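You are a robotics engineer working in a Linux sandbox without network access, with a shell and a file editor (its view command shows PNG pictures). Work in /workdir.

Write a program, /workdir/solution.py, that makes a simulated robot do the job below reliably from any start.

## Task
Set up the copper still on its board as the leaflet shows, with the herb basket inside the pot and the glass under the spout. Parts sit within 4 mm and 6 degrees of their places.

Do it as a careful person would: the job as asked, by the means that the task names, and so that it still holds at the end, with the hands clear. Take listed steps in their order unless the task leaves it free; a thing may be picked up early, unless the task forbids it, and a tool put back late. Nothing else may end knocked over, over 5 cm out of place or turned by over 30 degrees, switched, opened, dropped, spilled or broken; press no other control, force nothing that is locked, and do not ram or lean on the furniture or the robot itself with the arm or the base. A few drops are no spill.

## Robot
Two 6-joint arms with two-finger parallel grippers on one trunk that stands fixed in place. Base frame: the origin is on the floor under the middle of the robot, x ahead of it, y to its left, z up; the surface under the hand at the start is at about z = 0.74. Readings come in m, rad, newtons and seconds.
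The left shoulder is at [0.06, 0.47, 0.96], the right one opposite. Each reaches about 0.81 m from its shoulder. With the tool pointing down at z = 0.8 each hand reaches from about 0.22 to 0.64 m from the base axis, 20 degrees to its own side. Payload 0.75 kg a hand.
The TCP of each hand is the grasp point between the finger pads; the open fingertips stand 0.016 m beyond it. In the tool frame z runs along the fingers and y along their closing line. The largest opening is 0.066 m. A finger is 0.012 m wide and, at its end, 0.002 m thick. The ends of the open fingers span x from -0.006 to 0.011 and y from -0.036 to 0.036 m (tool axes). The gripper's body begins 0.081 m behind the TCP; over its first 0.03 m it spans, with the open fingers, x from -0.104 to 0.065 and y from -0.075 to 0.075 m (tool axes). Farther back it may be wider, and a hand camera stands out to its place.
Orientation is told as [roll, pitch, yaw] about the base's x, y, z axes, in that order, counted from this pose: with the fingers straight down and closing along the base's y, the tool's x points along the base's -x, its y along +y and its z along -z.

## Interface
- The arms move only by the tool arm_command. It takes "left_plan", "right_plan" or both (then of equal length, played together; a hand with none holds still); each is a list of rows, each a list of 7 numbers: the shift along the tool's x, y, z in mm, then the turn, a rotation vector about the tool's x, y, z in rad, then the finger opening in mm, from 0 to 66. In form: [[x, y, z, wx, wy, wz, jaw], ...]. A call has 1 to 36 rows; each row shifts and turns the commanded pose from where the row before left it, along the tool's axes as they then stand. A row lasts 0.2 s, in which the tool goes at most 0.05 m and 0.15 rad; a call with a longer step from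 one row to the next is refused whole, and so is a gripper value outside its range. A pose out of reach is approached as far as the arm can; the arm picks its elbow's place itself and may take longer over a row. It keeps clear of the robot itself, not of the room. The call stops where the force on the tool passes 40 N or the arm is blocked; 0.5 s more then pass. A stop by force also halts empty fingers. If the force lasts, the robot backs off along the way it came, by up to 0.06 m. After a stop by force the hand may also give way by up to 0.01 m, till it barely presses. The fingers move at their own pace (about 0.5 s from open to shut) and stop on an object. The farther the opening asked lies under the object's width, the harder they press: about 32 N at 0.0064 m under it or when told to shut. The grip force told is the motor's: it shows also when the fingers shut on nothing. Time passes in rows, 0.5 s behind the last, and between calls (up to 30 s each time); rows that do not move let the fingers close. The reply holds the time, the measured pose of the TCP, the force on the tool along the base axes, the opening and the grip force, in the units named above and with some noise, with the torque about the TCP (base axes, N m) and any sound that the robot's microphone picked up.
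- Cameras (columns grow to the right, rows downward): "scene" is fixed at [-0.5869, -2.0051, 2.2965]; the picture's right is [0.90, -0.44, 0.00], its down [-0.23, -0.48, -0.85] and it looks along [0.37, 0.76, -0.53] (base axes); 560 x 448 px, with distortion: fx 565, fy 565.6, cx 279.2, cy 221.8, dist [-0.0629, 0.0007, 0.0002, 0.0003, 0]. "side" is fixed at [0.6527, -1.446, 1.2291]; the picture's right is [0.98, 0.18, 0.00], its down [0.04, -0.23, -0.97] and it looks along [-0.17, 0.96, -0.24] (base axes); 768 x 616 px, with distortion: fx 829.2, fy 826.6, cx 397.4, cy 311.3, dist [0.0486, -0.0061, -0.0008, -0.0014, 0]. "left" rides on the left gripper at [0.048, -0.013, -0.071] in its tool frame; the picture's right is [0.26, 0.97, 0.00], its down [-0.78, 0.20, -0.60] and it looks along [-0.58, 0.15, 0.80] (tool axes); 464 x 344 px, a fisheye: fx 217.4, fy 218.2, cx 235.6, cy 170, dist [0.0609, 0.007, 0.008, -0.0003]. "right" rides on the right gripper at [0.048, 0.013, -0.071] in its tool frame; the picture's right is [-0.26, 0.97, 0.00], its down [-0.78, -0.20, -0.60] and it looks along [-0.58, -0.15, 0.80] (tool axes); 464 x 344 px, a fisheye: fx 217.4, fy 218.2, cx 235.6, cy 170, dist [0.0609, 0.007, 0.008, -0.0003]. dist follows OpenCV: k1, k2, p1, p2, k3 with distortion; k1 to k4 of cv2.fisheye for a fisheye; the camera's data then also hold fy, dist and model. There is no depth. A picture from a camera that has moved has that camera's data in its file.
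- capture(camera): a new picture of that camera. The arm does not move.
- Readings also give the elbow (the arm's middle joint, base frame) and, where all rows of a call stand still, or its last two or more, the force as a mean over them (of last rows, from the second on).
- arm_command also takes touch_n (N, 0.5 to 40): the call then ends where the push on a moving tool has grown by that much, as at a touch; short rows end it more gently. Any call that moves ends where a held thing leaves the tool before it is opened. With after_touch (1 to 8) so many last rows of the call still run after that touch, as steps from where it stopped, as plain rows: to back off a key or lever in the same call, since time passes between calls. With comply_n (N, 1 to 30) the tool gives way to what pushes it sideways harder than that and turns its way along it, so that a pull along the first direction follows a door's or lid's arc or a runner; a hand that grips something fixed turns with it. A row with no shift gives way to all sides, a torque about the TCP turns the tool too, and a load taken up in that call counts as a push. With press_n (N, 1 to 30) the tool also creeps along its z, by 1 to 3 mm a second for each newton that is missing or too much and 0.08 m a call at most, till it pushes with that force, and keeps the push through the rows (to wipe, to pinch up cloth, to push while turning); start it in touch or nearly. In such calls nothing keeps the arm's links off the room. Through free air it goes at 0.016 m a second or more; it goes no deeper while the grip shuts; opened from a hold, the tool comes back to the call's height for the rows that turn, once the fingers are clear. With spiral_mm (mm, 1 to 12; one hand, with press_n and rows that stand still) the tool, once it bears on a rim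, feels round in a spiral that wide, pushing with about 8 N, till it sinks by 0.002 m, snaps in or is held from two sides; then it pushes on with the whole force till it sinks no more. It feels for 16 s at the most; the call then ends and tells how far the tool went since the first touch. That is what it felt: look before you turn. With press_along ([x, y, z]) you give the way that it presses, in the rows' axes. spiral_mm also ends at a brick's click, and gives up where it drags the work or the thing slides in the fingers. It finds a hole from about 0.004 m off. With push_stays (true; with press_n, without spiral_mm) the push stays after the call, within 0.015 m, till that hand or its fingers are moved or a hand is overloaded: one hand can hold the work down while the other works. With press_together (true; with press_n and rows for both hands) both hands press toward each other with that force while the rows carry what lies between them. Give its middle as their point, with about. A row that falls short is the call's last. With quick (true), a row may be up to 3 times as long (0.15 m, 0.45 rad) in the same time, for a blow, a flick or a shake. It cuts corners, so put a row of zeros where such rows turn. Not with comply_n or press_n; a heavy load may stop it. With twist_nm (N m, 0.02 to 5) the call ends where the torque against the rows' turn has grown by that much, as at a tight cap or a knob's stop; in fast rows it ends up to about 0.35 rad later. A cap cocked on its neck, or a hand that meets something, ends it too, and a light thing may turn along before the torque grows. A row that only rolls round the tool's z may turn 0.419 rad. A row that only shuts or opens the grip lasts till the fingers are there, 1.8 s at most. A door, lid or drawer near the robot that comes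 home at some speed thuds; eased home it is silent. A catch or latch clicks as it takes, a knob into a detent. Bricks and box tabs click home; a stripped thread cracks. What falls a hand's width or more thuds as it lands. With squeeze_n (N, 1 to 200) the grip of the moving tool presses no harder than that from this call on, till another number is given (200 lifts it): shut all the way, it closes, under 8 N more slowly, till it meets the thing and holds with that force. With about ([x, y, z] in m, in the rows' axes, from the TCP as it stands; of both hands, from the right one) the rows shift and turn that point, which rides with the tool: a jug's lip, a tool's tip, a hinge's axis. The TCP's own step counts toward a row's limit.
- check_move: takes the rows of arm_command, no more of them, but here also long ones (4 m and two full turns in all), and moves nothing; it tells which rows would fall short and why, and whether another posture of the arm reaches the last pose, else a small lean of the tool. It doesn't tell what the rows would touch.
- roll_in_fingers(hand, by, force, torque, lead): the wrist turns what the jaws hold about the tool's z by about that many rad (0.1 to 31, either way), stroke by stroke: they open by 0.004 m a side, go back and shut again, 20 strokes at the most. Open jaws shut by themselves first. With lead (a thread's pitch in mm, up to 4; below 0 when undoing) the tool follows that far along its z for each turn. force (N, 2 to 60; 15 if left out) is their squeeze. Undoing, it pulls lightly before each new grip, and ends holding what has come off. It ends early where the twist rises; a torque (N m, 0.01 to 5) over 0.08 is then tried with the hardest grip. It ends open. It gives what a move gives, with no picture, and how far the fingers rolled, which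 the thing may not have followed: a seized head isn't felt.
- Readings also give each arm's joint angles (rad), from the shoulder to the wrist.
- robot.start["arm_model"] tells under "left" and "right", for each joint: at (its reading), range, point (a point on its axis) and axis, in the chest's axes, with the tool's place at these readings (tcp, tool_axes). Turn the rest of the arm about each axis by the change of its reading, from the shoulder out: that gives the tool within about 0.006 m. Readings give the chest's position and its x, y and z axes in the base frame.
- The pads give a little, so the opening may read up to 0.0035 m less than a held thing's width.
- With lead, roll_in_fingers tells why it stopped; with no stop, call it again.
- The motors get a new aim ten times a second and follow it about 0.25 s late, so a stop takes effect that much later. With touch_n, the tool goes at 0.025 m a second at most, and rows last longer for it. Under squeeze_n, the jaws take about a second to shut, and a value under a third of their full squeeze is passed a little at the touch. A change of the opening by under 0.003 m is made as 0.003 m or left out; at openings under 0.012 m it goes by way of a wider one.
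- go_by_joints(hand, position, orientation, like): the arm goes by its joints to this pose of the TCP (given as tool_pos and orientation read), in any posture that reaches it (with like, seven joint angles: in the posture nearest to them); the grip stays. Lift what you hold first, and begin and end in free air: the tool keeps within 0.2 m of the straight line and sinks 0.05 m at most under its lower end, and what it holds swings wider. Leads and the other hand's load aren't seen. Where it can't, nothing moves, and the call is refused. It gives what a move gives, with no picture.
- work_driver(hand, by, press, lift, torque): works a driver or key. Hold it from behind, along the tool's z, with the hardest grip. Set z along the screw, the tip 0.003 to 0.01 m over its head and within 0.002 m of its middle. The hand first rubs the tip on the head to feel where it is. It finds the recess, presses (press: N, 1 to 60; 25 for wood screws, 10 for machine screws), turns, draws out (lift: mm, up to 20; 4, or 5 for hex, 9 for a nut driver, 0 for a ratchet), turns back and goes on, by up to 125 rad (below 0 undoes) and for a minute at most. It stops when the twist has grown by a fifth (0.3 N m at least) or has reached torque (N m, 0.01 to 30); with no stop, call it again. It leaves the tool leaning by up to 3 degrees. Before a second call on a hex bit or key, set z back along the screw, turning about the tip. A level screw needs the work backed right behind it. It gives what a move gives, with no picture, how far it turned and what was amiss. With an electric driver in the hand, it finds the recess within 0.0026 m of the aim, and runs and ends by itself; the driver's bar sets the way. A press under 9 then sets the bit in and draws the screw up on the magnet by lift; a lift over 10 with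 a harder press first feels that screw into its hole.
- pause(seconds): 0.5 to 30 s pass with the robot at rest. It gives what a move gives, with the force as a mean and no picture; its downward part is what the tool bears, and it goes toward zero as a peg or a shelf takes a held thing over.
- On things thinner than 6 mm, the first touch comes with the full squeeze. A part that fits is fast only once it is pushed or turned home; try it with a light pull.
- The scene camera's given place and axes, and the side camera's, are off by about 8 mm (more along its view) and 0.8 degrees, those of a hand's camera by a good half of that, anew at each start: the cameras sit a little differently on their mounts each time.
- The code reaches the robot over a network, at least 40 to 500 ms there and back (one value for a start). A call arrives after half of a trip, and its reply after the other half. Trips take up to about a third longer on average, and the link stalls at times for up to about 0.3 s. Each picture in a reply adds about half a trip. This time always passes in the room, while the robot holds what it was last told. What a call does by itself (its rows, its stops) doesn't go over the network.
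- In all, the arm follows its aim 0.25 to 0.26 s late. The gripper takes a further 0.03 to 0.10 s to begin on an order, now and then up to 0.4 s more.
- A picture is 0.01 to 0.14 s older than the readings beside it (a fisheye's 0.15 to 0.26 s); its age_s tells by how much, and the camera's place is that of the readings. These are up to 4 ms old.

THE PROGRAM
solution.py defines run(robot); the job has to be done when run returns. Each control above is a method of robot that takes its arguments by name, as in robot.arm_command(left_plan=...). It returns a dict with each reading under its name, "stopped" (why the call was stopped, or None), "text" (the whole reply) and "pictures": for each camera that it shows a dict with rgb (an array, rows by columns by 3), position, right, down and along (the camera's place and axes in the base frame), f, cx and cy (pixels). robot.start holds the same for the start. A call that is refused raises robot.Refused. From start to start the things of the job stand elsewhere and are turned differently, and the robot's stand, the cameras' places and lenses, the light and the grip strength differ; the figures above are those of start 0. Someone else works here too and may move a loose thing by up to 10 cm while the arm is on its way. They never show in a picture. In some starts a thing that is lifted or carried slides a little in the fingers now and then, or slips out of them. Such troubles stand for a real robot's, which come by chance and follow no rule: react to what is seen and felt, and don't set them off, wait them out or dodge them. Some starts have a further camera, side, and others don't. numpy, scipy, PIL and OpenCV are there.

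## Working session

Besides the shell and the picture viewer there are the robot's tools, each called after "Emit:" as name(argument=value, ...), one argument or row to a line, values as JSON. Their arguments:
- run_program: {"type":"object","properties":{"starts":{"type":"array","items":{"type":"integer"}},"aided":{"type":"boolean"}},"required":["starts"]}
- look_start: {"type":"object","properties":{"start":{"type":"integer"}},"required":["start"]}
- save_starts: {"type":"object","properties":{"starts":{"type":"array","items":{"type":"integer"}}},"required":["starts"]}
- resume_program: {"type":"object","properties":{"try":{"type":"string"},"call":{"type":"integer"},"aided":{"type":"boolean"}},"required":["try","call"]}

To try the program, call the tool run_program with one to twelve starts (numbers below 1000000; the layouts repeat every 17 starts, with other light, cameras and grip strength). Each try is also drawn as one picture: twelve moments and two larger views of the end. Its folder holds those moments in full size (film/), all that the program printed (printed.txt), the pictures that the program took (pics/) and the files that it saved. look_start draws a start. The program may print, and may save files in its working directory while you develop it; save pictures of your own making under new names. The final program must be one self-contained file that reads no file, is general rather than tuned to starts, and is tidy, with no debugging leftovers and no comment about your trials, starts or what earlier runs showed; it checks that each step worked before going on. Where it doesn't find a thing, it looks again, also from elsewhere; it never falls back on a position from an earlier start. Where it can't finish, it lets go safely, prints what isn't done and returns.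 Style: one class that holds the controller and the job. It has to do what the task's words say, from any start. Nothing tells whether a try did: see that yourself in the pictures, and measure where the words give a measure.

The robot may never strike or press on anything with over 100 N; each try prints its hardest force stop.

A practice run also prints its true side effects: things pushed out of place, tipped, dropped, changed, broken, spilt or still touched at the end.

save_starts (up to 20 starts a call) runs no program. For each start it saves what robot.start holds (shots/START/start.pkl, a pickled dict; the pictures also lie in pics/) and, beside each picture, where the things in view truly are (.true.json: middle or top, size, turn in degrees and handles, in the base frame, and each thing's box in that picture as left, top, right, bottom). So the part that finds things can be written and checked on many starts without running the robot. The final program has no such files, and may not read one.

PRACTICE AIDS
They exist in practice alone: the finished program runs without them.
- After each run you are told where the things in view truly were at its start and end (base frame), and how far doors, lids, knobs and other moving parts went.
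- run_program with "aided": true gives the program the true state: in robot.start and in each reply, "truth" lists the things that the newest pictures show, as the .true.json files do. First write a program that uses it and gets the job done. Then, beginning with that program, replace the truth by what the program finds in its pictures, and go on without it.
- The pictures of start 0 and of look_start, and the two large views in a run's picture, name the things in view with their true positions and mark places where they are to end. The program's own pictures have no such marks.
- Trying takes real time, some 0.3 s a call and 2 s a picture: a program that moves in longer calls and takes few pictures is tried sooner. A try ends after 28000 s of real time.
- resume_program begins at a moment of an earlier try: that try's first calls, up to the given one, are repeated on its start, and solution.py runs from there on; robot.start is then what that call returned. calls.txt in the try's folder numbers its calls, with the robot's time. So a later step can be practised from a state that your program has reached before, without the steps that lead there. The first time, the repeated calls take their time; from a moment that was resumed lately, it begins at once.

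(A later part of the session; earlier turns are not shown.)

View /workdir/dev/m0.png

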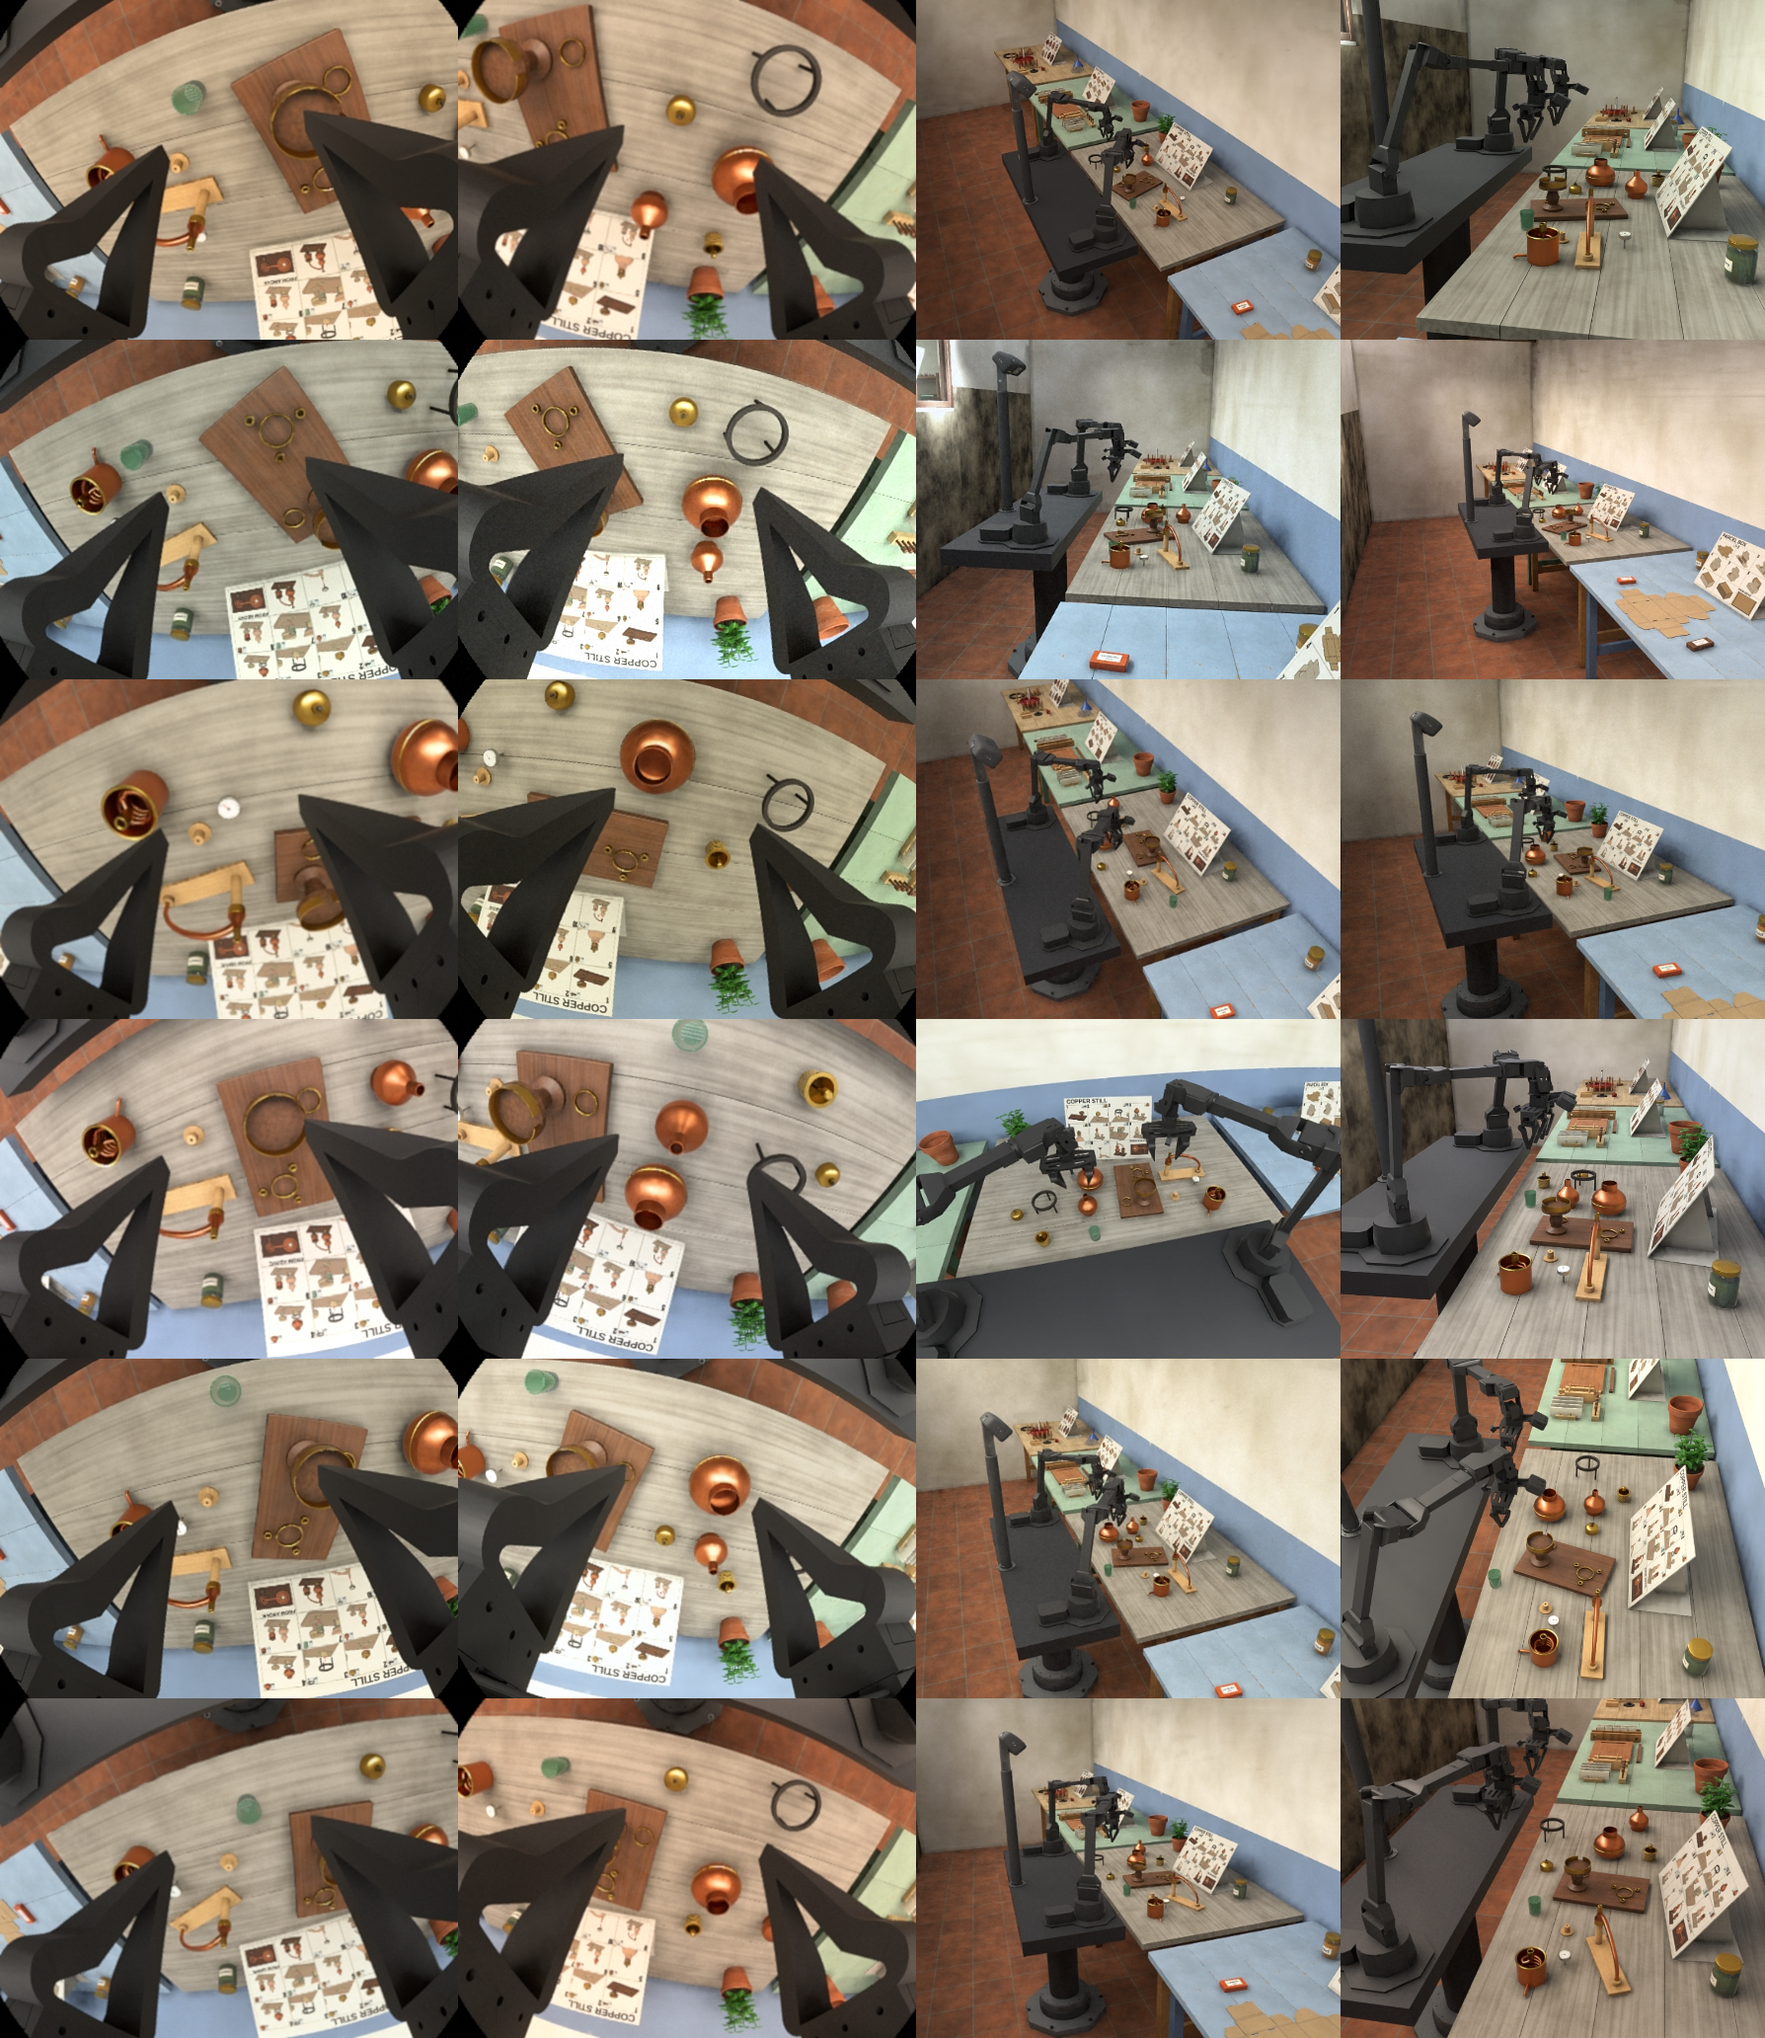

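```bash
cd /workdir; ls; python3 -c "
import numba" ; python3 -c "import torch"; python3 -c "import matplotlib; print(matplotlib.__version__)"; python3 -c "import sklearn"; python3 -c "import mujoco"; pip list 2>/dev/null | head -50; which gcc g++ cc
```

```text
dev
pics
shots
start0Traceback (most recent call last):
  File "<string>", line 2, in <module>
    import numba
ModuleNotFoundError: No module named 'numba'
Traceback (most recent call last):
  File "<string>", line 1, in <module>
    import torch
ModuleNotFoundError: No module named 'torch'
Traceback (most recent call last):
  File "<string>", line 1, in <module>
    import matplotlib; print(matplotlib.__version__)
    ^^^^^^^^^^^^^^^^^
ModuleNotFoundError: No module named 'matplotlib'
Traceback (most recent call last):
  File "<string>", line 1, in <module>
    import sklearn
ModuleNotFoundError: No module named 'sklearn'
which: no gcc in (/usr/local/sbin:/usr/local/bin:/usr/sbin:/usr/bin:/sbin:/bin)
which: no g++ in (/usr/local/sbin:/usr/local/bin:/usr/sbin:/usr/bin:/sbin:/bin)
which: no cc in (/usr/local/sbin:/usr/local/bin:/usr/sbin:/usr/bin:/sbin:/bin)
```

Emit:
look_start(
  start=3,
)

```text
t: 0.0
left_tool_pos: [0.3469, 0.0716, 1.0052]
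left_orientation: [0.012, 0.007, 0.0]
left_force: [0.4, 1.3, -1.8]
left_moment: [-0.06, -0.06, -0.02]
left_grip_width: 0.0661
left_grip_force: 0.0
left_joint angles: [0.948, 0.49, 0.0, 1.052, 0.0, 1.613, 0.946]
left_elbow: [0.173, 0.313, 1.197]
right_tool_pos: [0.354, -0.2229, 1.0535]
right_orientation: [-0.007, 0.009, 0.002]
right_force: [-0.3, -0.3, 0.4]
right_moment: [-0.02, -0.04, -0.02]
right_grip_width: 0.0661
right_grip_force: 0.1
right_joint angles: [0.7, 0.091, 0.0, 1.48, 0.0, 1.581, 0.696]
right_elbow: [0.1259, -0.4138, 1.2531]
chest position: [-0.0, 0.0, 0.96]
chest axes: [[1.0, 0.0, 0.0], [0.0, 1.0, 0.0], [0.0, 0.0, 1.0]]
head pan, tilt: [-0.204, 0.866]
pictures: runs/002_start3/pics/000_scene.png, runs/002_start3/pics/000_right.png, runs/002_start3/pics/000_left.png, runs/002_start3/pics/000_side.png
```

View /workdir/runs/002_start3/pics/000_scene.png

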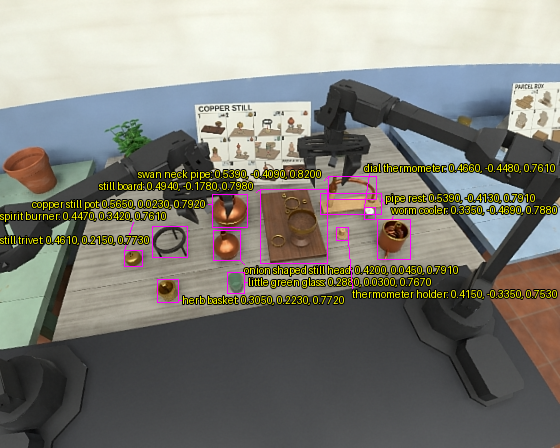

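```bash
cd /workdir; python3 - <<'E'
import cv2,numpy as np,os
ims=[]
for s in [3,7,8,9]:
    im=cv2.imread(f'shots/{s}/pics/000_scene.png')
    ims.append(cv2.resize(im,None,fx=1.6,fy=1.6,interpolation=cv2.INTER_CUBIC))
cv2.imwrite('dev/a.png',np.vstack([np.hstack(ims[:2]),np.hstack(ims[2:])]))
import pickle
for s in range(17):
    st=pickle.load(open(f'shots/{s}/start.pkl','rb'))
    print(s,st['left_tool_pos'],st['right_tool_pos'],st['chest position'],list(st['pictures']),st['pictures']['left']['f'],st['pictures']['left']['dist'], st['arm_model']['left']['point'][1], st['pictures']['scene']['position'])
E
```

```text
0 [0.3668, 0.2014, 1.0117] [0.3355, -0.1129, 1.0033] [-0.0001, 0.0, 0.9598] ['scene', 'right', 'left', 'side'] 217.4 [ 0.0609  0.007   0.008  -0.0003] [0.06, 0.47, 0.0] [-0.5869 -2.0051  2.2965]
1 [0.3148, 0.1629, 1.0471] [0.3356, -0.1124, 1.0316] [0.0001, -0.0002, 0.9601] ['scene', 'right', 'left', 'side'] 217.4 [ 0.0609  0.007   0.008  -0.0003] [0.06, 0.47, 0.0] [ 0.5703 -1.9899  1.3445]
2 [0.354, 0.2231, 1.0555] [0.3376, -0.1052, 0.9797] [0.0001, 0.0, 0.9599] ['scene', 'right', 'left', 'side'] 217.4 [ 0.0609  0.007   0.008  -0.0003] [0.06, 0.47, 0.0] [-0.2204 -1.7093  2.2886]
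3 [0.3469, 0.0716, 1.0052] [0.354, -0.2229, 1.0535] [-0.0, 0.0, 0.96] ['scene', 'right', 'left', 'side'] 217.4 [ 0.0609  0.007   0.008  -0.0003] [0.06, 0.47, 0.0] [-0.1246 -0.017   1.4947]
4 [0.3131, 0.1659, 1.0779] [0.3413, -0.0938, 1.0411] [0.0, 0.0, 0.96] ['scene', 'right', 'left', 'side'] 217.4 [ 0.0609  0.007   0.008  -0.0003] [0.06, 0.47, 0.0] [-0.301  -1.8929  1.9758]
5 [0.3029, 0.1839, 1.1071] [0.2685, -0.1098, 1.0688] [0.0001, 0.0001, 0.96] ['scene', 'right', 'left', 'side'] 217.4 [ 0.0609  0.007   0.008  -0.0003] [0.06, 0.47, 0.0] [-0.3095 -2.0943  1.673 ]
6 [0.3406, 0.0965, 0.9801] [0.3982, -0.2309, 1.0183] [-0.0001, -0.0002, 0.9601] ['scene', 'right', 'left', 'side'] 217.4 [ 0.0609  0.007   0.008  -0.0003] [0.06, 0.47, 0.0] [-0.5606 -2.5856  2.124 ]
7 [0.3538, 0.2236, 1.0601] [0.3333, -0.1207, 0.9805] [-0.0001, -0.0003, 0.96] ['scene', 'right', 'left', 'side'] 217.4 [ 0.0609  0.007   0.008  -0.0003] [0.06, 0.47, 0.0] [-0.1342  0.004   1.4816]
8 [0.3856, 0.1602, 0.9801] [0.3249, -0.1403, 1.0442] [-0.0002, -0.0001, 0.96] ['scene', 'right', 'left', 'side'] 217.4 [ 0.0609  0.007   0.008  -0.0003] [0.06, 0.47, 0.0] [-0.128  -0.0037  1.4881]
9 [0.333, 0.121, 1.0341] [0.3339, -0.1169, 1.0308] [-0.0, -0.0, 0.96] ['scene', 'right', 'left', 'side'] 217.4 [ 0.0609  0.007   0.008  -0.0003] [0.06, 0.47, 0.0] [0.9735 0.0854 2.2989]
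10 [0.3551, 0.2221, 1.0305] [0.3467, -0.0734, 1.0277] [-0.0, -0.0001, 0.9601] ['scene', 'right', 'left', 'side'] 217.4 [ 0.0609  0.007   0.008  -0.0003] [0.06, 0.47, 0.0] [-0.1164  0.0059  1.5052]
11 [0.2786, 0.0801, 1.065] [0.316, -0.7269, 0.9946] [0.0001, 0.0001, 0.9601] ['scene', 'right', 'left', 'side'] 217.4 [ 0.0609  0.007   0.008  -0.0003] [0.06, 0.47, 0.0] [-0.1373 -0.012   1.4794]
12 [0.3095, 0.1725, 1.0539] [0.3323, -0.708, 0.9683] [-0.0001, 0.0002, 0.9599] ['scene', 'right', 'left', 'side'] 217.4 [ 0.0609  0.007   0.008  -0.0003] [0.06, 0.47, 0.0] [-0.1217 -0.0043  1.4965]
13 [0.333, 0.1201, 0.98] [0.2766, -0.0853, 1.0667] [-0.0001, -0.0001, 0.9599] ['scene', 'right', 'left', 'side'] 217.4 [ 0.0609  0.007   0.008  -0.0003] [0.06, 0.47, 0.0] [ 0.7112 -1.1453  1.7618]
14 [0.2689, 0.1098, 1.0767] [0.353, -0.2248, 1.0738] [0.0002, 0.0001, 0.9602] ['scene', 'right', 'left', 'side'] 217.4 [ 0.0609  0.007   0.008  -0.0003] [0.06, 0.47, 0.0] [0.2285 3.2191 1.245 ]
15 [0.3756, 0.1831, 1.001] [0.341, -0.0963, 1.0061] [0.0001, 0.0002, 0.9601] ['scene', 'right', 'left', 'side'] 217.4 [ 0.0609  0.007   0.008  -0.0003] [0.06, 0.47, 0.0] [ 0.715  -1.0213  1.9245]
16 [0.3372, 0.1084, 0.9791] [0.3733, -0.2535, 1.0414] [-0.0001, -0.0, 0.9601] ['scene', 'right', 'left', 'side'] 217.4 [ 0.0609  0.007   0.008  -0.0003] [0.06, 0.47, 0.0] [-0.1312 -0.0049  1.4846]
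```

View /workdir/dev/a.png

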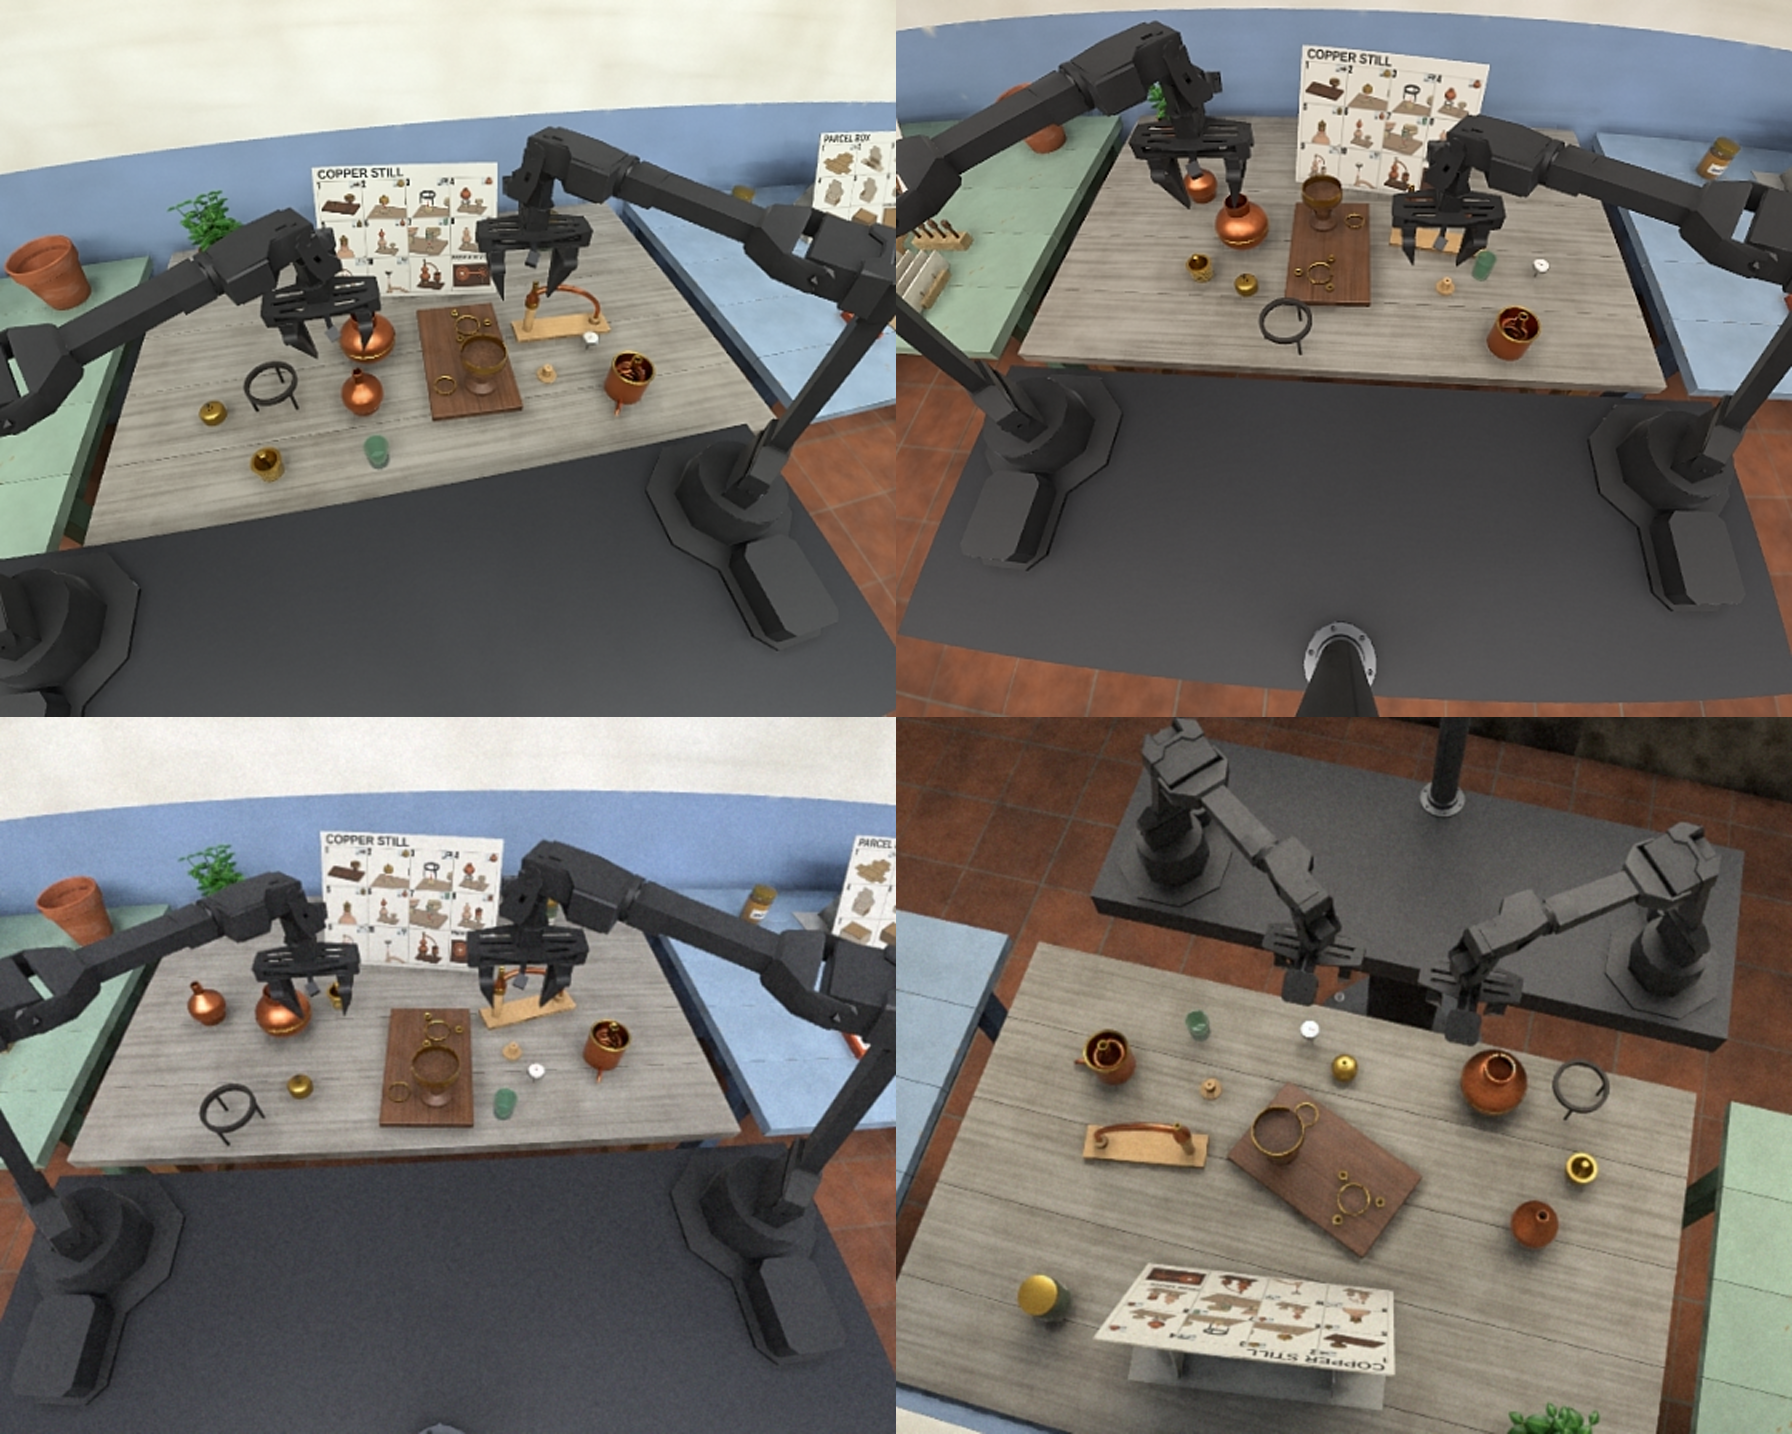

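```bash
cd /workdir; cat > dev/xbase.py <<'E'
import numpy as np, pickle, time, cv2
from scipy.spatial.transform import Rotation as Rot
R0=np.diag([-1.,1,-1])
def rpy2R(o): return Rot.from_euler('xyz',o).as_matrix()@R0
def R2rpy(R): return Rot.from_matrix(R@R0).as_euler('xyz')
def Rz(a): return Rot.from_rotvec([0,0,a]).as_matrix()
def Ry(a): return Rot.from_rotvec([0,a,0]).as_matrix()
def Rx(a): return Rot.from_rotvec([a,0,0]).as_matrix()
def tool(az,tilt,roll=0): return Rz(az)@Ry(-tilt)@R0@Rz(roll)
SH={'left':np.array([.06,.47,.96]),'right':np.array([.06,-.47,.96])}
CAMP={'left':np.array([.048,-.013,-.071]),'right':np.array([.048,.013,-.071])}
class X:
    def __init__(s,robot):
        s.r=robot; s.last=robot.start; s.log=[('start',None,robot.start)]
        s.cmd={h:s.pose(h) for h in SH}; s.jaw={h:66 for h in SH}
    def pose(s,h): return np.array(s.last[h+'_tool_pos']),rpy2R(s.last[h+'_orientation'])
    def call(s,name,tag=None,**k):
        t=time.time()
        r=getattr(s.r,name)(**k)
        if 'left_tool_pos' in r: s.last=r
        s.log.append((name,dict(k,tag=tag,cmd=dict(s.cmd)),r))
        print(len(s.log)-1,name,tag,'t',r.get('t'),'stopped',r.get('stopped'),'pics',list(r.get('pictures',{})),'%.1fs'%(time.time()-t))
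        return r
    def rows(s,h,p,R,jaw=None,step=.03,rstep=.1,hold=0):
        p0,Ra=s.cmd[h]
        if jaw is not None: s.jaw[h]=jaw
        w=Rot.from_matrix(Ra.T@R).as_rotvec()
        n=max(1,int(np.ceil(max(np.linalg.norm(p-p0)/step,np.linalg.norm(w)/rstep))))
        out=[]
        for i in range(n):
            Ri=Ra@Rot.from_rotvec(w*i/n).as_matrix()
            out.append([float(v) for v in [*(Ri.T@(p-p0)/n*1000),*(w/n),s.jaw[h]]])
        out+=[[0,0,0,0,0,0,s.jaw[h]]]*hold
        s.cmd[h]=(np.array(p),R)
        return out
    def move(s,h,p,R,jaw=None,tag=None,step=.03,rstep=.1,hold=1,**k):
        rows=s.rows(h,np.array(p,float),R,jaw,step,rstep,hold)
        for i in range(0,len(rows),36):
            r=s.call('arm_command',tag=tag,**{h+'_plan':rows[i:i+36]},**k)
        pm,Rm=s.pose(h)
        print('   err mm',np.round((pm-p)*1000,1),'deg',np.round(np.degrees(Rot.from_matrix(Rm@R.T).as_rotvec()),2),'F',r[h+'_force'],'q',r[h+'_joint angles'],'w',r[h+'_grip_width'])
        return r
    def save(s): pickle.dump(s.log,open('log.pkl','wb'))
E
cat > dev/x1.py <<'E'
def run(robot):
    x=X(robot)
    try:
        h='left'
        r=x.move(h,[.40,.2,1.0],tool(0,0),tag='a')
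        print(r['text'])
        r=x.move(h,[.40,.2,1.0],tool(0,0),tag='a')
        r=x.move(h,[.40,.2,1.0],tool(0,0),tag='a')
        r=x.call('capture',camera='left'); print(r['text'])
        r=x.call('pause',seconds=.5); print(r['text'])
        r=x.call('check_move',left_plan=[[-400,0,0,0,0,0,66]]); print(r['text'])
        for y in [.17,.08,.0]:
            for xx,z in [(.60,1.0),(.66,1.02),(.62,.94)]:
                az=np.arctan2(y-.47,xx-.06)
                x.move(h,[xx,y,z],tool(az*.5,.7),tag='leaf')
        x.move(h,[.4,.3,1.05],tool(0,0))
        h='right'
        for y in [-.17,-.08,.0]:
            for xx,z in [(.60,1.0),(.66,1.02),(.62,.95)]:
                az=np.arctan2(y+.47,xx-.06)
                x.move(h,[xx,y,z],tool(az*.5,.7),tag='leaf')
        x.move(h,[.4,-.3,1.05],tool(0,0))
    finally: x.save()
E
cat dev/xbase.py dev/x1.py > solution.py
```

```text
(no output)
```

Emit:
run_program(
  starts=[0],
  aided=true,
)

```text
start 0: the program ran to its end; ended at 45 s after 26 calls; force stops 0; side effects: none; picture: runs/003_start0/film.png
truly, at the start (base frame, m): still board middle [0.473, -0.024, 0.798], turned -165.0 degrees; spirit burner middle [0.437, 0.195, 0.761], turned -146.0 degrees; still trivet middle [0.335, 0.319, 0.773], turned -83.0 degrees; copper still pot middle [0.519, 0.336, 0.792], turned -175.0 degrees; herb basket middle [0.747, 0.358, 0.772], turned -114.0 degrees; onion shaped still head middle [0.662, 0.184, 0.791], turned -108.0 degrees; little green glass middle [0.349, -0.208, 0.767], turned -179.0 degrees; worm cooler middle [0.421, -0.415, 0.788], turned -83.0 degrees; swan neck pipe middle [0.545, -0.333, 0.82], turned -86.0 degrees; dial thermometer middle [0.636, -0.302, 0.761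], turned 118.0 degrees; thermometer holder middle [0.465, -0.285, 0.753], turned -90.0 degrees; pipe rest middle [0.546, -0.338, 0.791], turned -86.0 degrees
truly, at the end (base frame, m): still board middle [0.473, -0.024, 0.798], turned -165.0 degrees; spirit burner middle [0.437, 0.195, 0.761], turned -146.0 degrees; still trivet middle [0.335, 0.319, 0.773], turned -83.0 degrees; copper still pot middle [0.519, 0.336, 0.792], turned -175.0 degrees; herb basket middle [0.747, 0.358, 0.772], turned -114.0 degrees; onion shaped still head middle [0.662, 0.184, 0.791], turned -108.0 degrees; little green glass middle [0.349, -0.208, 0.767], turned -179.0 degrees; worm cooler middle [0.421, -0.415, 0.788], turned -83.0 degrees; swan neck pipe middle [0.545, -0.333, 0.82], turned -86.0 degrees; dial thermometer middle [0.636, -0.302, 0.761], turned 118.0 degrees; thermometer holder middle [0.465, -0.285, 0.753], turned -90.0 degrees; pipe rest middle [0.546, -0.338, 0.791], turned -86.0 degrees
-0.54] F [-8.6, 9.3, -0.9] q [0.826, 1.0, 0.0, 0.314, -0.312, 1.187, 0.48] w 0.0659
14 arm_command leaf t 19.9 stopped None pics [] 0.7s
   err mm [-88.9  -0.9 -28. ] deg [-0.   -0.   -2.22] F [-9.1, 8.5, 0.4] q [0.826, 1.037, 0.0, 0.253, -0.305, 1.22, 0.464] w 0.0659
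15 arm_command leaf t 21.7 stopped None pics [] 0.9s
   err mm [-88.5   5.2 -51.7] deg [ 1.58  1.47 -2.16] F [20.1, -23.5, -2.9] q [0.869, 0.826, 0.0, 0.995, -0.443, 0.77, 0.71] w 0.0659
16 arm_command None t 25.3 stopped None pics [] 1.9s
   err mm [-77.4   8.2 -33.1] deg [-0.17 -0.11 -2.18] F [11.8, -9.3, 1.6] q [0.55, -0.157, 0.0, 1.892, 0.003, 1.405, 0.51] w 0.0659
17 arm_command leaf t 28.3 stopped None pics [] 1.7s
   err mm [-4.5 -1.3  0.8] deg [0.13 0.74 0.05] F [-20.6, -11.5, -3.5] q [0.572, 0.492, 0.0, 1.218, -0.278, 0.789, 0.45] w 0.0659
18 arm_command leaf t 29.9 stopped None pics [] 0.9s
   err mm [-2.5 -0.3  1. ] deg [0.6  0.14 0.07] F [-30.0, -16.6, -9.9] q [0.517, 0.735, 0.0, 0.733, -0.204, 1.002, 0.337] w 0.0659
19 arm_command leaf t 31.6 stopped None pics [] 0.9s
   err mm [ -0.4  -1.9 -21.6] deg [-0.67  1.78 -0.46] F [24.6, 15.1, -1.1] q [0.552, 0.639, 0.0, 1.203, -0.312, 0.684, 0.49] w 0.0659
20 arm_command leaf t 33.5 stopped None pics [] 1.2s
   err mm [-1.4 -2.1  2.3] deg [ 0.39  0.06 -0.4 ] F [-24.7, -21.8, -7.3] q [0.696, 0.721, 0.0, 0.822, -0.3, 0.956, 0.485] w 0.0659
21 arm_command leaf t 34.7 stopped None pics [] 0.7s
   err mm [-26.6  -4.4  -8.3] deg [0.29 0.09 0.48] F [-19.6, -15.8, -5.0] q [0.656, 0.965, 0.0, 0.328, -0.243, 1.192, 0.375] w 0.0659
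22 arm_command leaf t 36.4 stopped None pics [] 1.0s
   err mm [-26.6  -2.7 -33.7] deg [-1.17  1.61  0.34] F [25.8, 23.0, -1.1] q [0.702, 0.763, 0.0, 1.016, -0.358, 0.771, 0.569] w 0.0659
23 arm_command leaf t 38.2 stopped None pics [] 1.0s
   err mm [-28.6  -1.6  -7.7] deg [0.21 0.08 0.47] F [-15.8, -17.6, -3.8] q [0.822, 1.004, 0.0, 0.319, -0.307, 1.189, 0.478] w 0.0659
24 arm_command leaf t 39.3 stopped None pics [] 0.8s
   err mm [-88.4   0.3 -26.6] deg [ 0.37 -0.11  2.14] F [-7.7, -8.0, 0.5] q [0.824, 1.038, 0.0, 0.246, -0.302, 1.222, 0.466] w 0.0659
25 arm_command leaf t 41.2 stopped None pics [] 1.0s
   err mm [-87.7  -3.3 -52.1] deg [-1.41  1.29  1.94] F [22.7, 26.6, -1.9] q [0.871, 0.82, 0.0, 0.972, -0.436, 0.791, 0.703] w 0.0659
26 arm_command None t 44.8 stopped None pics [] 2.0s
   err mm [-73.7  -9.8 -34.8] deg [ 0.4  -0.11  2.29] F [14.5, 9.8, 2.3] q [0.538, -0.15, 0.0, 1.89, 0.005, 1.396, 0.496] w 0.0659
```

```bash
cd /workdir; ls -R runs/003_start0 | head -50; head -130 runs/003_start0/printed.txt; cat runs/003_start0/calls.txt | head
```

```text
runs/003_start0:
calls.txt
film
film.png
log.pkl
pics
printed.txt
solution.py

runs/003_start0/film:
00_0s.png
01_6s.png
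02_6s.png
03_12s.png
04_19s.png
05_25s.png
06_25s.png
07_32s.png
08_38s.png
09_45s.png
10_45s.png
11_45s.png

runs/003_start0/pics:
000_left.json
000_left.png
000_right.json
000_right.png
000_scene.json
000_scene.png
000_side.json
000_side.png
004_left.json
004_left.png
1 arm_command a t 1.3 stopped None pics [] 0.8s
   err mm [-2.4  0.9  3. ] deg [ 0.11  0.17 -0.  ] F [-13.1, 9.2, -4.1] q [0.672, 0.26, 0.0, 1.417, 0.002, 1.47, 0.672] w 0.0659
t: 1.3
left_tool_pos: [0.3976, 0.2009, 1.003]
left_orientation: [0.002, 0.003, 0.0]
left_force: [-13.1, 9.2, -4.1]
left_moment: [0.28, 0.2, 0.01]
left_grip_width: 0.0659
left_grip_force: 0.1
left_joint angles: [0.672, 0.26, 0.0, 1.417, 0.002, 1.47, 0.672]
left_elbow: [0.1652, 0.3861, 1.2351]
right_tool_pos: [0.3351, -0.1127, 1.0032]
right_orientation: [-0.009, 0.009, 0.002]
right_force: [2.3, 3.7, 2.1]
right_moment: [-0.4, 0.19, -0.04]
right_grip_width: 0.0659
right_grip_force: 0.1
right_joint angles: [0.915, 0.332, 0.0, 1.309, 0.002, 1.513, 0.911]
right_elbow: [0.154, -0.3482, 1.224]
left joints allow a turn about the tool's z of: [3.665, -2.269]
chest position: [-0.0001, 0.0, 0.9598]
chest axes: [[1.0, 0.0, 0.0], [0.0, 1.0, 0.0], [0.0, 0.0, 1.0]]
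2 arm_command a t 2.6 stopped None pics [] 0.7s
   err mm [-2.   0.7  3.2] deg [0.   0.17 0.  ] F [-12.5, 8.9, -3.4] q [0.672, 0.26, 0.0, 1.417, 0.002, 1.47, 0.672] w 0.0659
3 arm_command a t 3.9 stopped None pics [] 0.6s
   err mm [-1.7  0.5  3.4] deg [0.   0.17 0.  ] F [-11.5, 8.1, -2.3] q [0.672, 0.26, 0.0, 1.415, 0.002, 1.47, 0.672] w 0.0659
4 capture None t None stopped None pics ['left'] 0.9s
taken
5 pause None t 5.7 stopped None pics [] 0.7s
t: 5.7
left_tool_pos: [0.3987, 0.2004, 1.0036]
left_orientation: [0.0, 0.001, 0.0]
left_force: [-9.5, 7.6, -1.4]
left_mean force: [-10.2, 7.01, -2.23]
left_moment: [0.23, 0.12, 0.03]
left_grip_width: 0.0659
left_grip_force: 0.0
left_joint angles: [0.672, 0.26, 0.0, 1.414, 0.002, 1.468, 0.672]
left_elbow: [0.166, 0.3861, 1.2341]
right_tool_pos: [0.3355, -0.1135, 1.0035]
right_orientation: [-0.012, 0.007, 0.002]
right_force: [-2.5, -2.6, -1.0]
right_mean force: [-2.41, -3.71, -2.02]
right_moment: [0.14, -0.02, -0.01]
right_grip_width: 0.0659
right_grip_force: 0.0
right_joint angles: [0.915, 0.332, 0.0, 1.309, -0.002, 1.515, 0.911]
right_elbow: [0.154, -0.3482, 1.224]
chest position: [-0.0001, 0.0, 0.9598]
chest axes: [[1.0, 0.0, 0.0], [0.0, 1.0, 0.0], [0.0, 0.0, 1.0]]
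6 check_move None t None stopped None pics [] 0.4s
left hand would fall short: row 1 (row 1: the arm is stretched; short by 0.254 m and 0.0 rad; no clear posture reaches the last pose from here)
7 arm_command leaf t 8.7 stopped None pics [] 1.4s
   err mm [-2.7 -2.4  0.4] deg [-0.24  0.48  0.25] F [-17.4, 10.7, -2.4] q [0.578, 0.504, 0.0, 1.199, -0.286, 0.792, 0.463] w 0.0659
8 arm_command leaf t 10.3 stopped None pics [] 0.9s
   err mm [-1.2 -1.8  1.4] deg [-0.36  0.2  -0.06] F [-27.9, 15.0, -8.5] q [0.518, 0.754, 0.0, 0.695, -0.208, 1.025, 0.333] w 0.0659
9 arm_command leaf t 12.0 stopped None pics [] 0.9s
   err mm [  1.5  -0.3 -19.6] deg [0.64 2.02 0.22] F [22.1, -13.9, -1.9] q [0.552, 0.658, 0.0, 1.194, -0.309, 0.675, 0.489] w 0.0659
10 arm_command leaf t 13.8 stopped None pics [] 1.1s
   err mm [-0.7  1.6  3.3] deg [-0.02 -0.05  0.1 ] F [-22.0, 18.8, -7.3] q [0.698, 0.726, 0.0, 0.806, -0.302, 0.967, 0.476] w 0.0659
11 arm_command leaf t 15.1 stopped None pics [] 0.7s
   err mm [-29.   -1.    0.2] deg [-0.73 -0.62 -0.84] F [-11.4, 8.4, -0.4] q [0.665, 0.986, 0.0, 0.262, -0.243, 1.22, 0.37] w 0.0659
12 arm_command leaf t 16.9 stopped None pics [] 0.9s
   err mm [-31.6   3.4 -35. ] deg [ 1.17  1.91 -0.36] F [6.8, -4.5, -7.8] q [0.707, 0.759, 0.0, 1.059, -0.37, 0.738, 0.593] w 0.0659
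13 arm_command leaf t 18.8 stopped None pics [] 1.0s
   err mm [-28.9   0.1  -3.1] deg [-0.51 -0.48 -0.54] F [-8.6, 9.3, -0.9] q [0.826, 1.0, 0.0, 0.314, -0.312, 1.187, 0.48] w 0.0659
14 arm_command leaf t 19.9 stopped None pics [] 0.7s
   err mm [-88.9  -0.9 -28. ] deg [-0.   -0.   -2.22] F [-9.1, 8.5, 0.4] q [0.826, 1.037, 0.0, 0.253, -0.305, 1.22, 0.464] w 0.0659
15 arm_command leaf t 21.7 stopped None pics [] 0.9s
   err mm [-88.5   5.2 -51.7] deg [ 1.58  1.47 -2.16] F [20.1, -23.5, -2.9] q [0.869, 0.826, 0.0, 0.995, -0.443, 0.77, 0.71] w 0.0659
16 arm_command None t 25.3 stopped None pics [] 1.9s
   err mm [-77.4   8.2 -33.1] deg [-0.17 -0.11 -2.18] F [11.8, -9.3, 1.6] q [0.55, -0.157, 0.0, 1.892, 0.003, 1.405, 0.51] w 0.0659
17 arm_command leaf t 28.3 stopped None pics [] 1.7s
   err mm [-4.5 -1.3  0.8] deg [0.13 0.74 0.05] F [-20.6, -11.5, -3.5] q [0.572, 0.492, 0.0, 1.218, -0.278, 0.789, 0.45] w 0.0659
18 arm_command leaf t 29.9 stopped None pics [] 0.9s
   err mm [-2.5 -0.3  1. ] deg [0.6  0.14 0.07] F [-30.0, -16.6, -9.9] q [0.517, 0.735, 0.0, 0.733, -0.204, 1.002, 0.337] w 0.0659
19 arm_command leaf t 31.6 stopped None pics [] 0.9s
   err mm [ -0.4  -1.9 -21.6] deg [-0.67  1.78 -0.46] F [24.6, 15.1, -1.1] q [0.552, 0.639, 0.0, 1.203, -0.312, 0.684, 0.49] w 0.0659
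20 arm_command leaf t 33.5 stopped None pics [] 1.2s
   err mm [-1.4 -2.1  2.3] deg [ 0.39  0.06 -0.4 ] F [-24.7, -21.8, -7.3] q [0.696, 0.721, 0.0, 0.822, -0.3, 0.956, 0.485] w 0.0659
21 arm_command leaf t 34.7 stopped None pics [] 0.7s
   err mm [-26.6  -4.4  -8.3] deg [0.29 0.09 0.48] F [-19.6, -15.8, -5.0] q [0.656, 0.965, 0.0, 0.328, -0.243, 1.192, 0.375] w 0.0659
22 arm_command leaf t 36.4 stopped None pics [] 1.0s
   err mm [-26.6  -2.7 -33.7] deg [-1.17  1.61  0.34] F [25.8, 23.0, -1.1] q [0.702, 0.763, 0.0, 1.016, -0.358, 0.771, 0.569] w 0.0659
23 arm_command leaf t 38.2 stopped None pics [] 1.0s
   err mm [-28.6  -1.6  -7.7] deg [0.21 0.08 0.47] F [-15.8, -17.6, -3.8] q [0.822, 1.004, 0.0, 0.319, -0.307, 1.189, 0.478] w 0.0659
24 arm_command leaf t 39.3 stopped None pics [] 0.8s
   err mm [-88.4   0.3 -26.6] deg [ 0.37 -0.11  2.14] F [-7.7, -8.0, 0.5] q [0.824, 1.038, 0.0, 0.246, -0.302, 1.222, 0.466] w 0.0659
25 arm_command leaf t 41.2 stopped None pics [] 1.0s
   err mm [-87.7  -3.3 -52.1] deg [-1.41  1.29  1.94] F [22.7, 26.6, -1.9] q [0.871, 0.82, 0.0, 0.972, -0.436, 0.791, 0.703] w 0.0659
26 arm_command None t 44.8 stopped None pics [] 2.0s
   err mm [-73.7  -9.8 -34.8] deg [ 0.4  -0.11  2.29] F [14.5, 9.8, 2.3] q [0.538, -0.15, 0.0, 1.89, 0.005, 1.396, 0.496] w 0.0659
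1 1.3 s arm_command
2 2.6 s arm_command
3 3.9 s arm_command
4 4.3 s capture
5 5.7 s pause
6 6.1 s check_move
7 8.7 s arm_command
8 10.3 s arm_command
9 12.0 s arm_command
10 13.8 s arm_command
```

```bash
cd /workdir; cat >> dev/xbase.py <<'E'
L1=np.hypot(.06,.3);A1=np.arctan2(.06,.3);L2=.3;L3=.2
LO=np.array([-3.054,-1.815,.035,-3.054,-1.8326,-3.054]);HI=np.array([3.054,1.2217,3.1067,3.054,2.199,3.054])
def sgn(h): return np.array([-1,1,1,-1,1,-1.]) if h=='left' else np.ones(6)
def fk(h,q):
    q=np.array(q)*sgn(h)
    A=Rz(q[0]); e=SH[h]+A@Ry(q[1])@[.06,0,.3]; F=A@Ry(q[1]+q[2]); w=e+F[:,2]*L2
    R=F@Rz(q[3])@Ry(q[4])@Rz(q[5]); return w+R[:,2]*L3,R
def ik(h,p,R):
    w=p-R[:,2]*L3-SH[h]; d=np.linalg.norm(w)
    if d>L1+L2-.004: return None
    q1=np.arctan2(w[1],w[0]); b=np.arccos((d*d-L1*L1-L2*L2)/(2*L1*L2))
    up=np.arctan2(np.hypot(*w[:2]),w[2])-np.arctan2(L2*np.sin(b),L1+L2*np.cos(b))
    q2=up-A1;q3=b+A1
    M=(Rz(q1)@Ry(q2+q3)).T@R
    q5=np.arccos(np.clip(M[2,2],-1,1)); q4=np.arctan2(M[1,2],M[0,2]); q6=np.arctan2(M[2,1],-M[2,0])
    q=np.array([q1,q2,q3,q4,q5,q6])*sgn(h)
    return q if (q>LO).all() and (q<HI).all() else None
def truth(st):
    T=st['truth']
    return {t['name']:t for t in (T if isinstance(T,list) else T['things'])}
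def shot(x,h,p,R,tag,jaw=None):
    if ik(h,np.array(p,float),R) is None: print('skip',tag); return
    x.move(h,p,R,tag=tag,jaw=jaw); x.call('capture',tag=tag,camera=h)
E
cat > dev/x1.py <<'E'
def run(robot):
    x=X(robot)
    print(robot.start['truth'])
    try:
        h='left'
        for y in [.2,.12,.05]:
            for xx,z in [(.58,1.02),(.66,1.02),(.62,.96),(.68,.99),(.66,.92)]:
                az=np.arctan2(y-.47,xx-.06)
                shot(x,h,[xx,y,z],tool(az*.5,.9 if z>.95 else .8),'leaf')
        x.move(h,[.4,.3,1.05],tool(0,0))
        h='right'
        for y in [-.15,-.08,-.0]:
            for xx,z in [(.58,1.02),(.66,1.02),(.62,.96),(.68,.99),(.66,.92)]:
                az=np.arctan2(y+.47,xx-.06)
                shot(x,h,[xx,y,z],tool(az*.5,.9 if z>.95 else .8),'leaf')
        x.move(h,[.4,-.3,1.05],tool(0,0))
    finally: x.save()
E
cat dev/xbase.py dev/x1.py > solution.py; python3 - <<'E'
exec(open('/workdir/dev/xbase.py').read())
log=pickle.load(open('/workdir/runs/003_start0/log.pkl','rb'))
for n,k,r in log[::3]:
    for h in SH:
      if h+'_tool_pos' in r:
        q=np.delete(r[h+'_joint angles'],2); p,R=fk(h,q)
        print(np.round((p-r[h+'_tool_pos'])*1000,1),np.round(Rot.from_matrix(R@rpy2R(r[h+'_orientation']).T).as_rotvec(),3), ik(h,p,R)-q if ik(h,p,R) is not None else None)
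print(log[4][2].keys(), log[1][2].keys())
E
```

```text
[ 0.5 -0.4 -0.3] [ 0.001  0.    -0.001] [ 0.00000000e+00 -2.77555756e-17  1.11022302e-15 -4.70431970e-18
 -1.11022302e-15  1.11022302e-16]
[-0.3  0.6 -0.3] [0.    0.001 0.002] [-1.11022302e-16 -5.55111512e-17  0.00000000e+00  5.36520529e-18
 -2.22044605e-16  0.00000000e+00]
[ 0.2 -0.3 -0.1] [0.001 0.001 0.   ] [ 0.00000000e+00  3.33066907e-16 -2.22044605e-16  1.30104261e-18
 -2.22044605e-16  1.11022302e-16]
[ 0.5  0.2 -0.3] [-0.001  0.     0.   ] [-2.22044605e-16 -5.55111512e-17  0.00000000e+00 -4.77048956e-18
  0.00000000e+00 -3.33066907e-16]
[ 0.1 -0.9 -0.7] [ 0.002  0.    -0.   ] [ 1.11022302e-16  1.11022302e-16  0.00000000e+00 -5.55111512e-17
 -3.33066907e-16  2.77555756e-16]
[ 0.1  0.8 -0.5] [ 0.    -0.     0.002] [ 0.00000000e+00 -5.55111512e-17 -4.44089210e-16 -1.73472348e-18
  2.22044605e-16  0.00000000e+00]
[ 0.2 -1.   0.1] [-0.     0.001 -0.001] [-1.11022302e-16 -4.44089210e-16  1.11022302e-15 -1.11022302e-16
 -4.44089210e-16  1.11022302e-16]
[ 0.1  0.7 -0.5] [ 0. -0.  0.] [ 0.00000000e+00 -5.55111512e-17 -4.44089210e-16 -1.73472348e-18
  2.22044605e-16  0.00000000e+00]
[ 0.1 -0.6 -0.8] [0.002 0.001 0.   ] [ 0.00000000e+00  4.44089210e-16 -2.22044605e-16  2.22044605e-16
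  0.00000000e+00  0.00000000e+00]
[-0.2  0.3 -0.5] [-0.001  0.001  0.   ] [ 0.00000000e+00 -5.55111512e-17 -4.44089210e-16 -2.16840434e-18
  4.44089210e-16  0.00000000e+00]
[ 0.6  0.  -0.1] [-0.  0.  0.] [-2.22044605e-16  0.00000000e+00 -2.22044605e-16 -2.60208521e-17
  2.22044605e-16 -2.22044605e-16]
[ 0.2  0.9 -1. ] [0.001 0.001 0.001] [ 0.00000000e+00 -2.22044605e-16  3.33066907e-16  0.00000000e+00
  0.00000000e+00 -5.55111512e-17]
[0.5 0.2 0.3] [ 0.    -0.001 -0.001] [ 1.11022302e-16  1.11022302e-16 -2.22044605e-16  4.77048956e-18
  0.00000000e+00  2.22044605e-16]
[ 0.5 -0.2 -1.1] [-0.001  0.001 -0.001] None
[ 0.4  0.2 -0.1] [ 0.001 -0.    -0.001] [-1.11022302e-16 -1.11022302e-16  0.00000000e+00  0.00000000e+00
  2.22044605e-16 -1.11022302e-16]
[ 0.2  0.3 -0.6] [-0.001  0.002  0.   ] None
dict_keys(['stopped', 'text', 'taken', 'truth', 'pictures']) dict_keys(['stopped', 'text', 't', 'left_tool_pos', 'left_orientation', 'left_force', 'left_moment', 'left_grip_width', 'left_grip_force', 'left_joint angles', 'left_elbow', 'right_tool_pos', 'right_orientation', 'right_force', 'right_moment', 'right_grip_width', 'right_grip_force', 'right_joint angles', 'right_elbow', "left joints allow a turn about the tool's z of", 'chest position', 'chest axes', 'truth', 'pictures'])
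```

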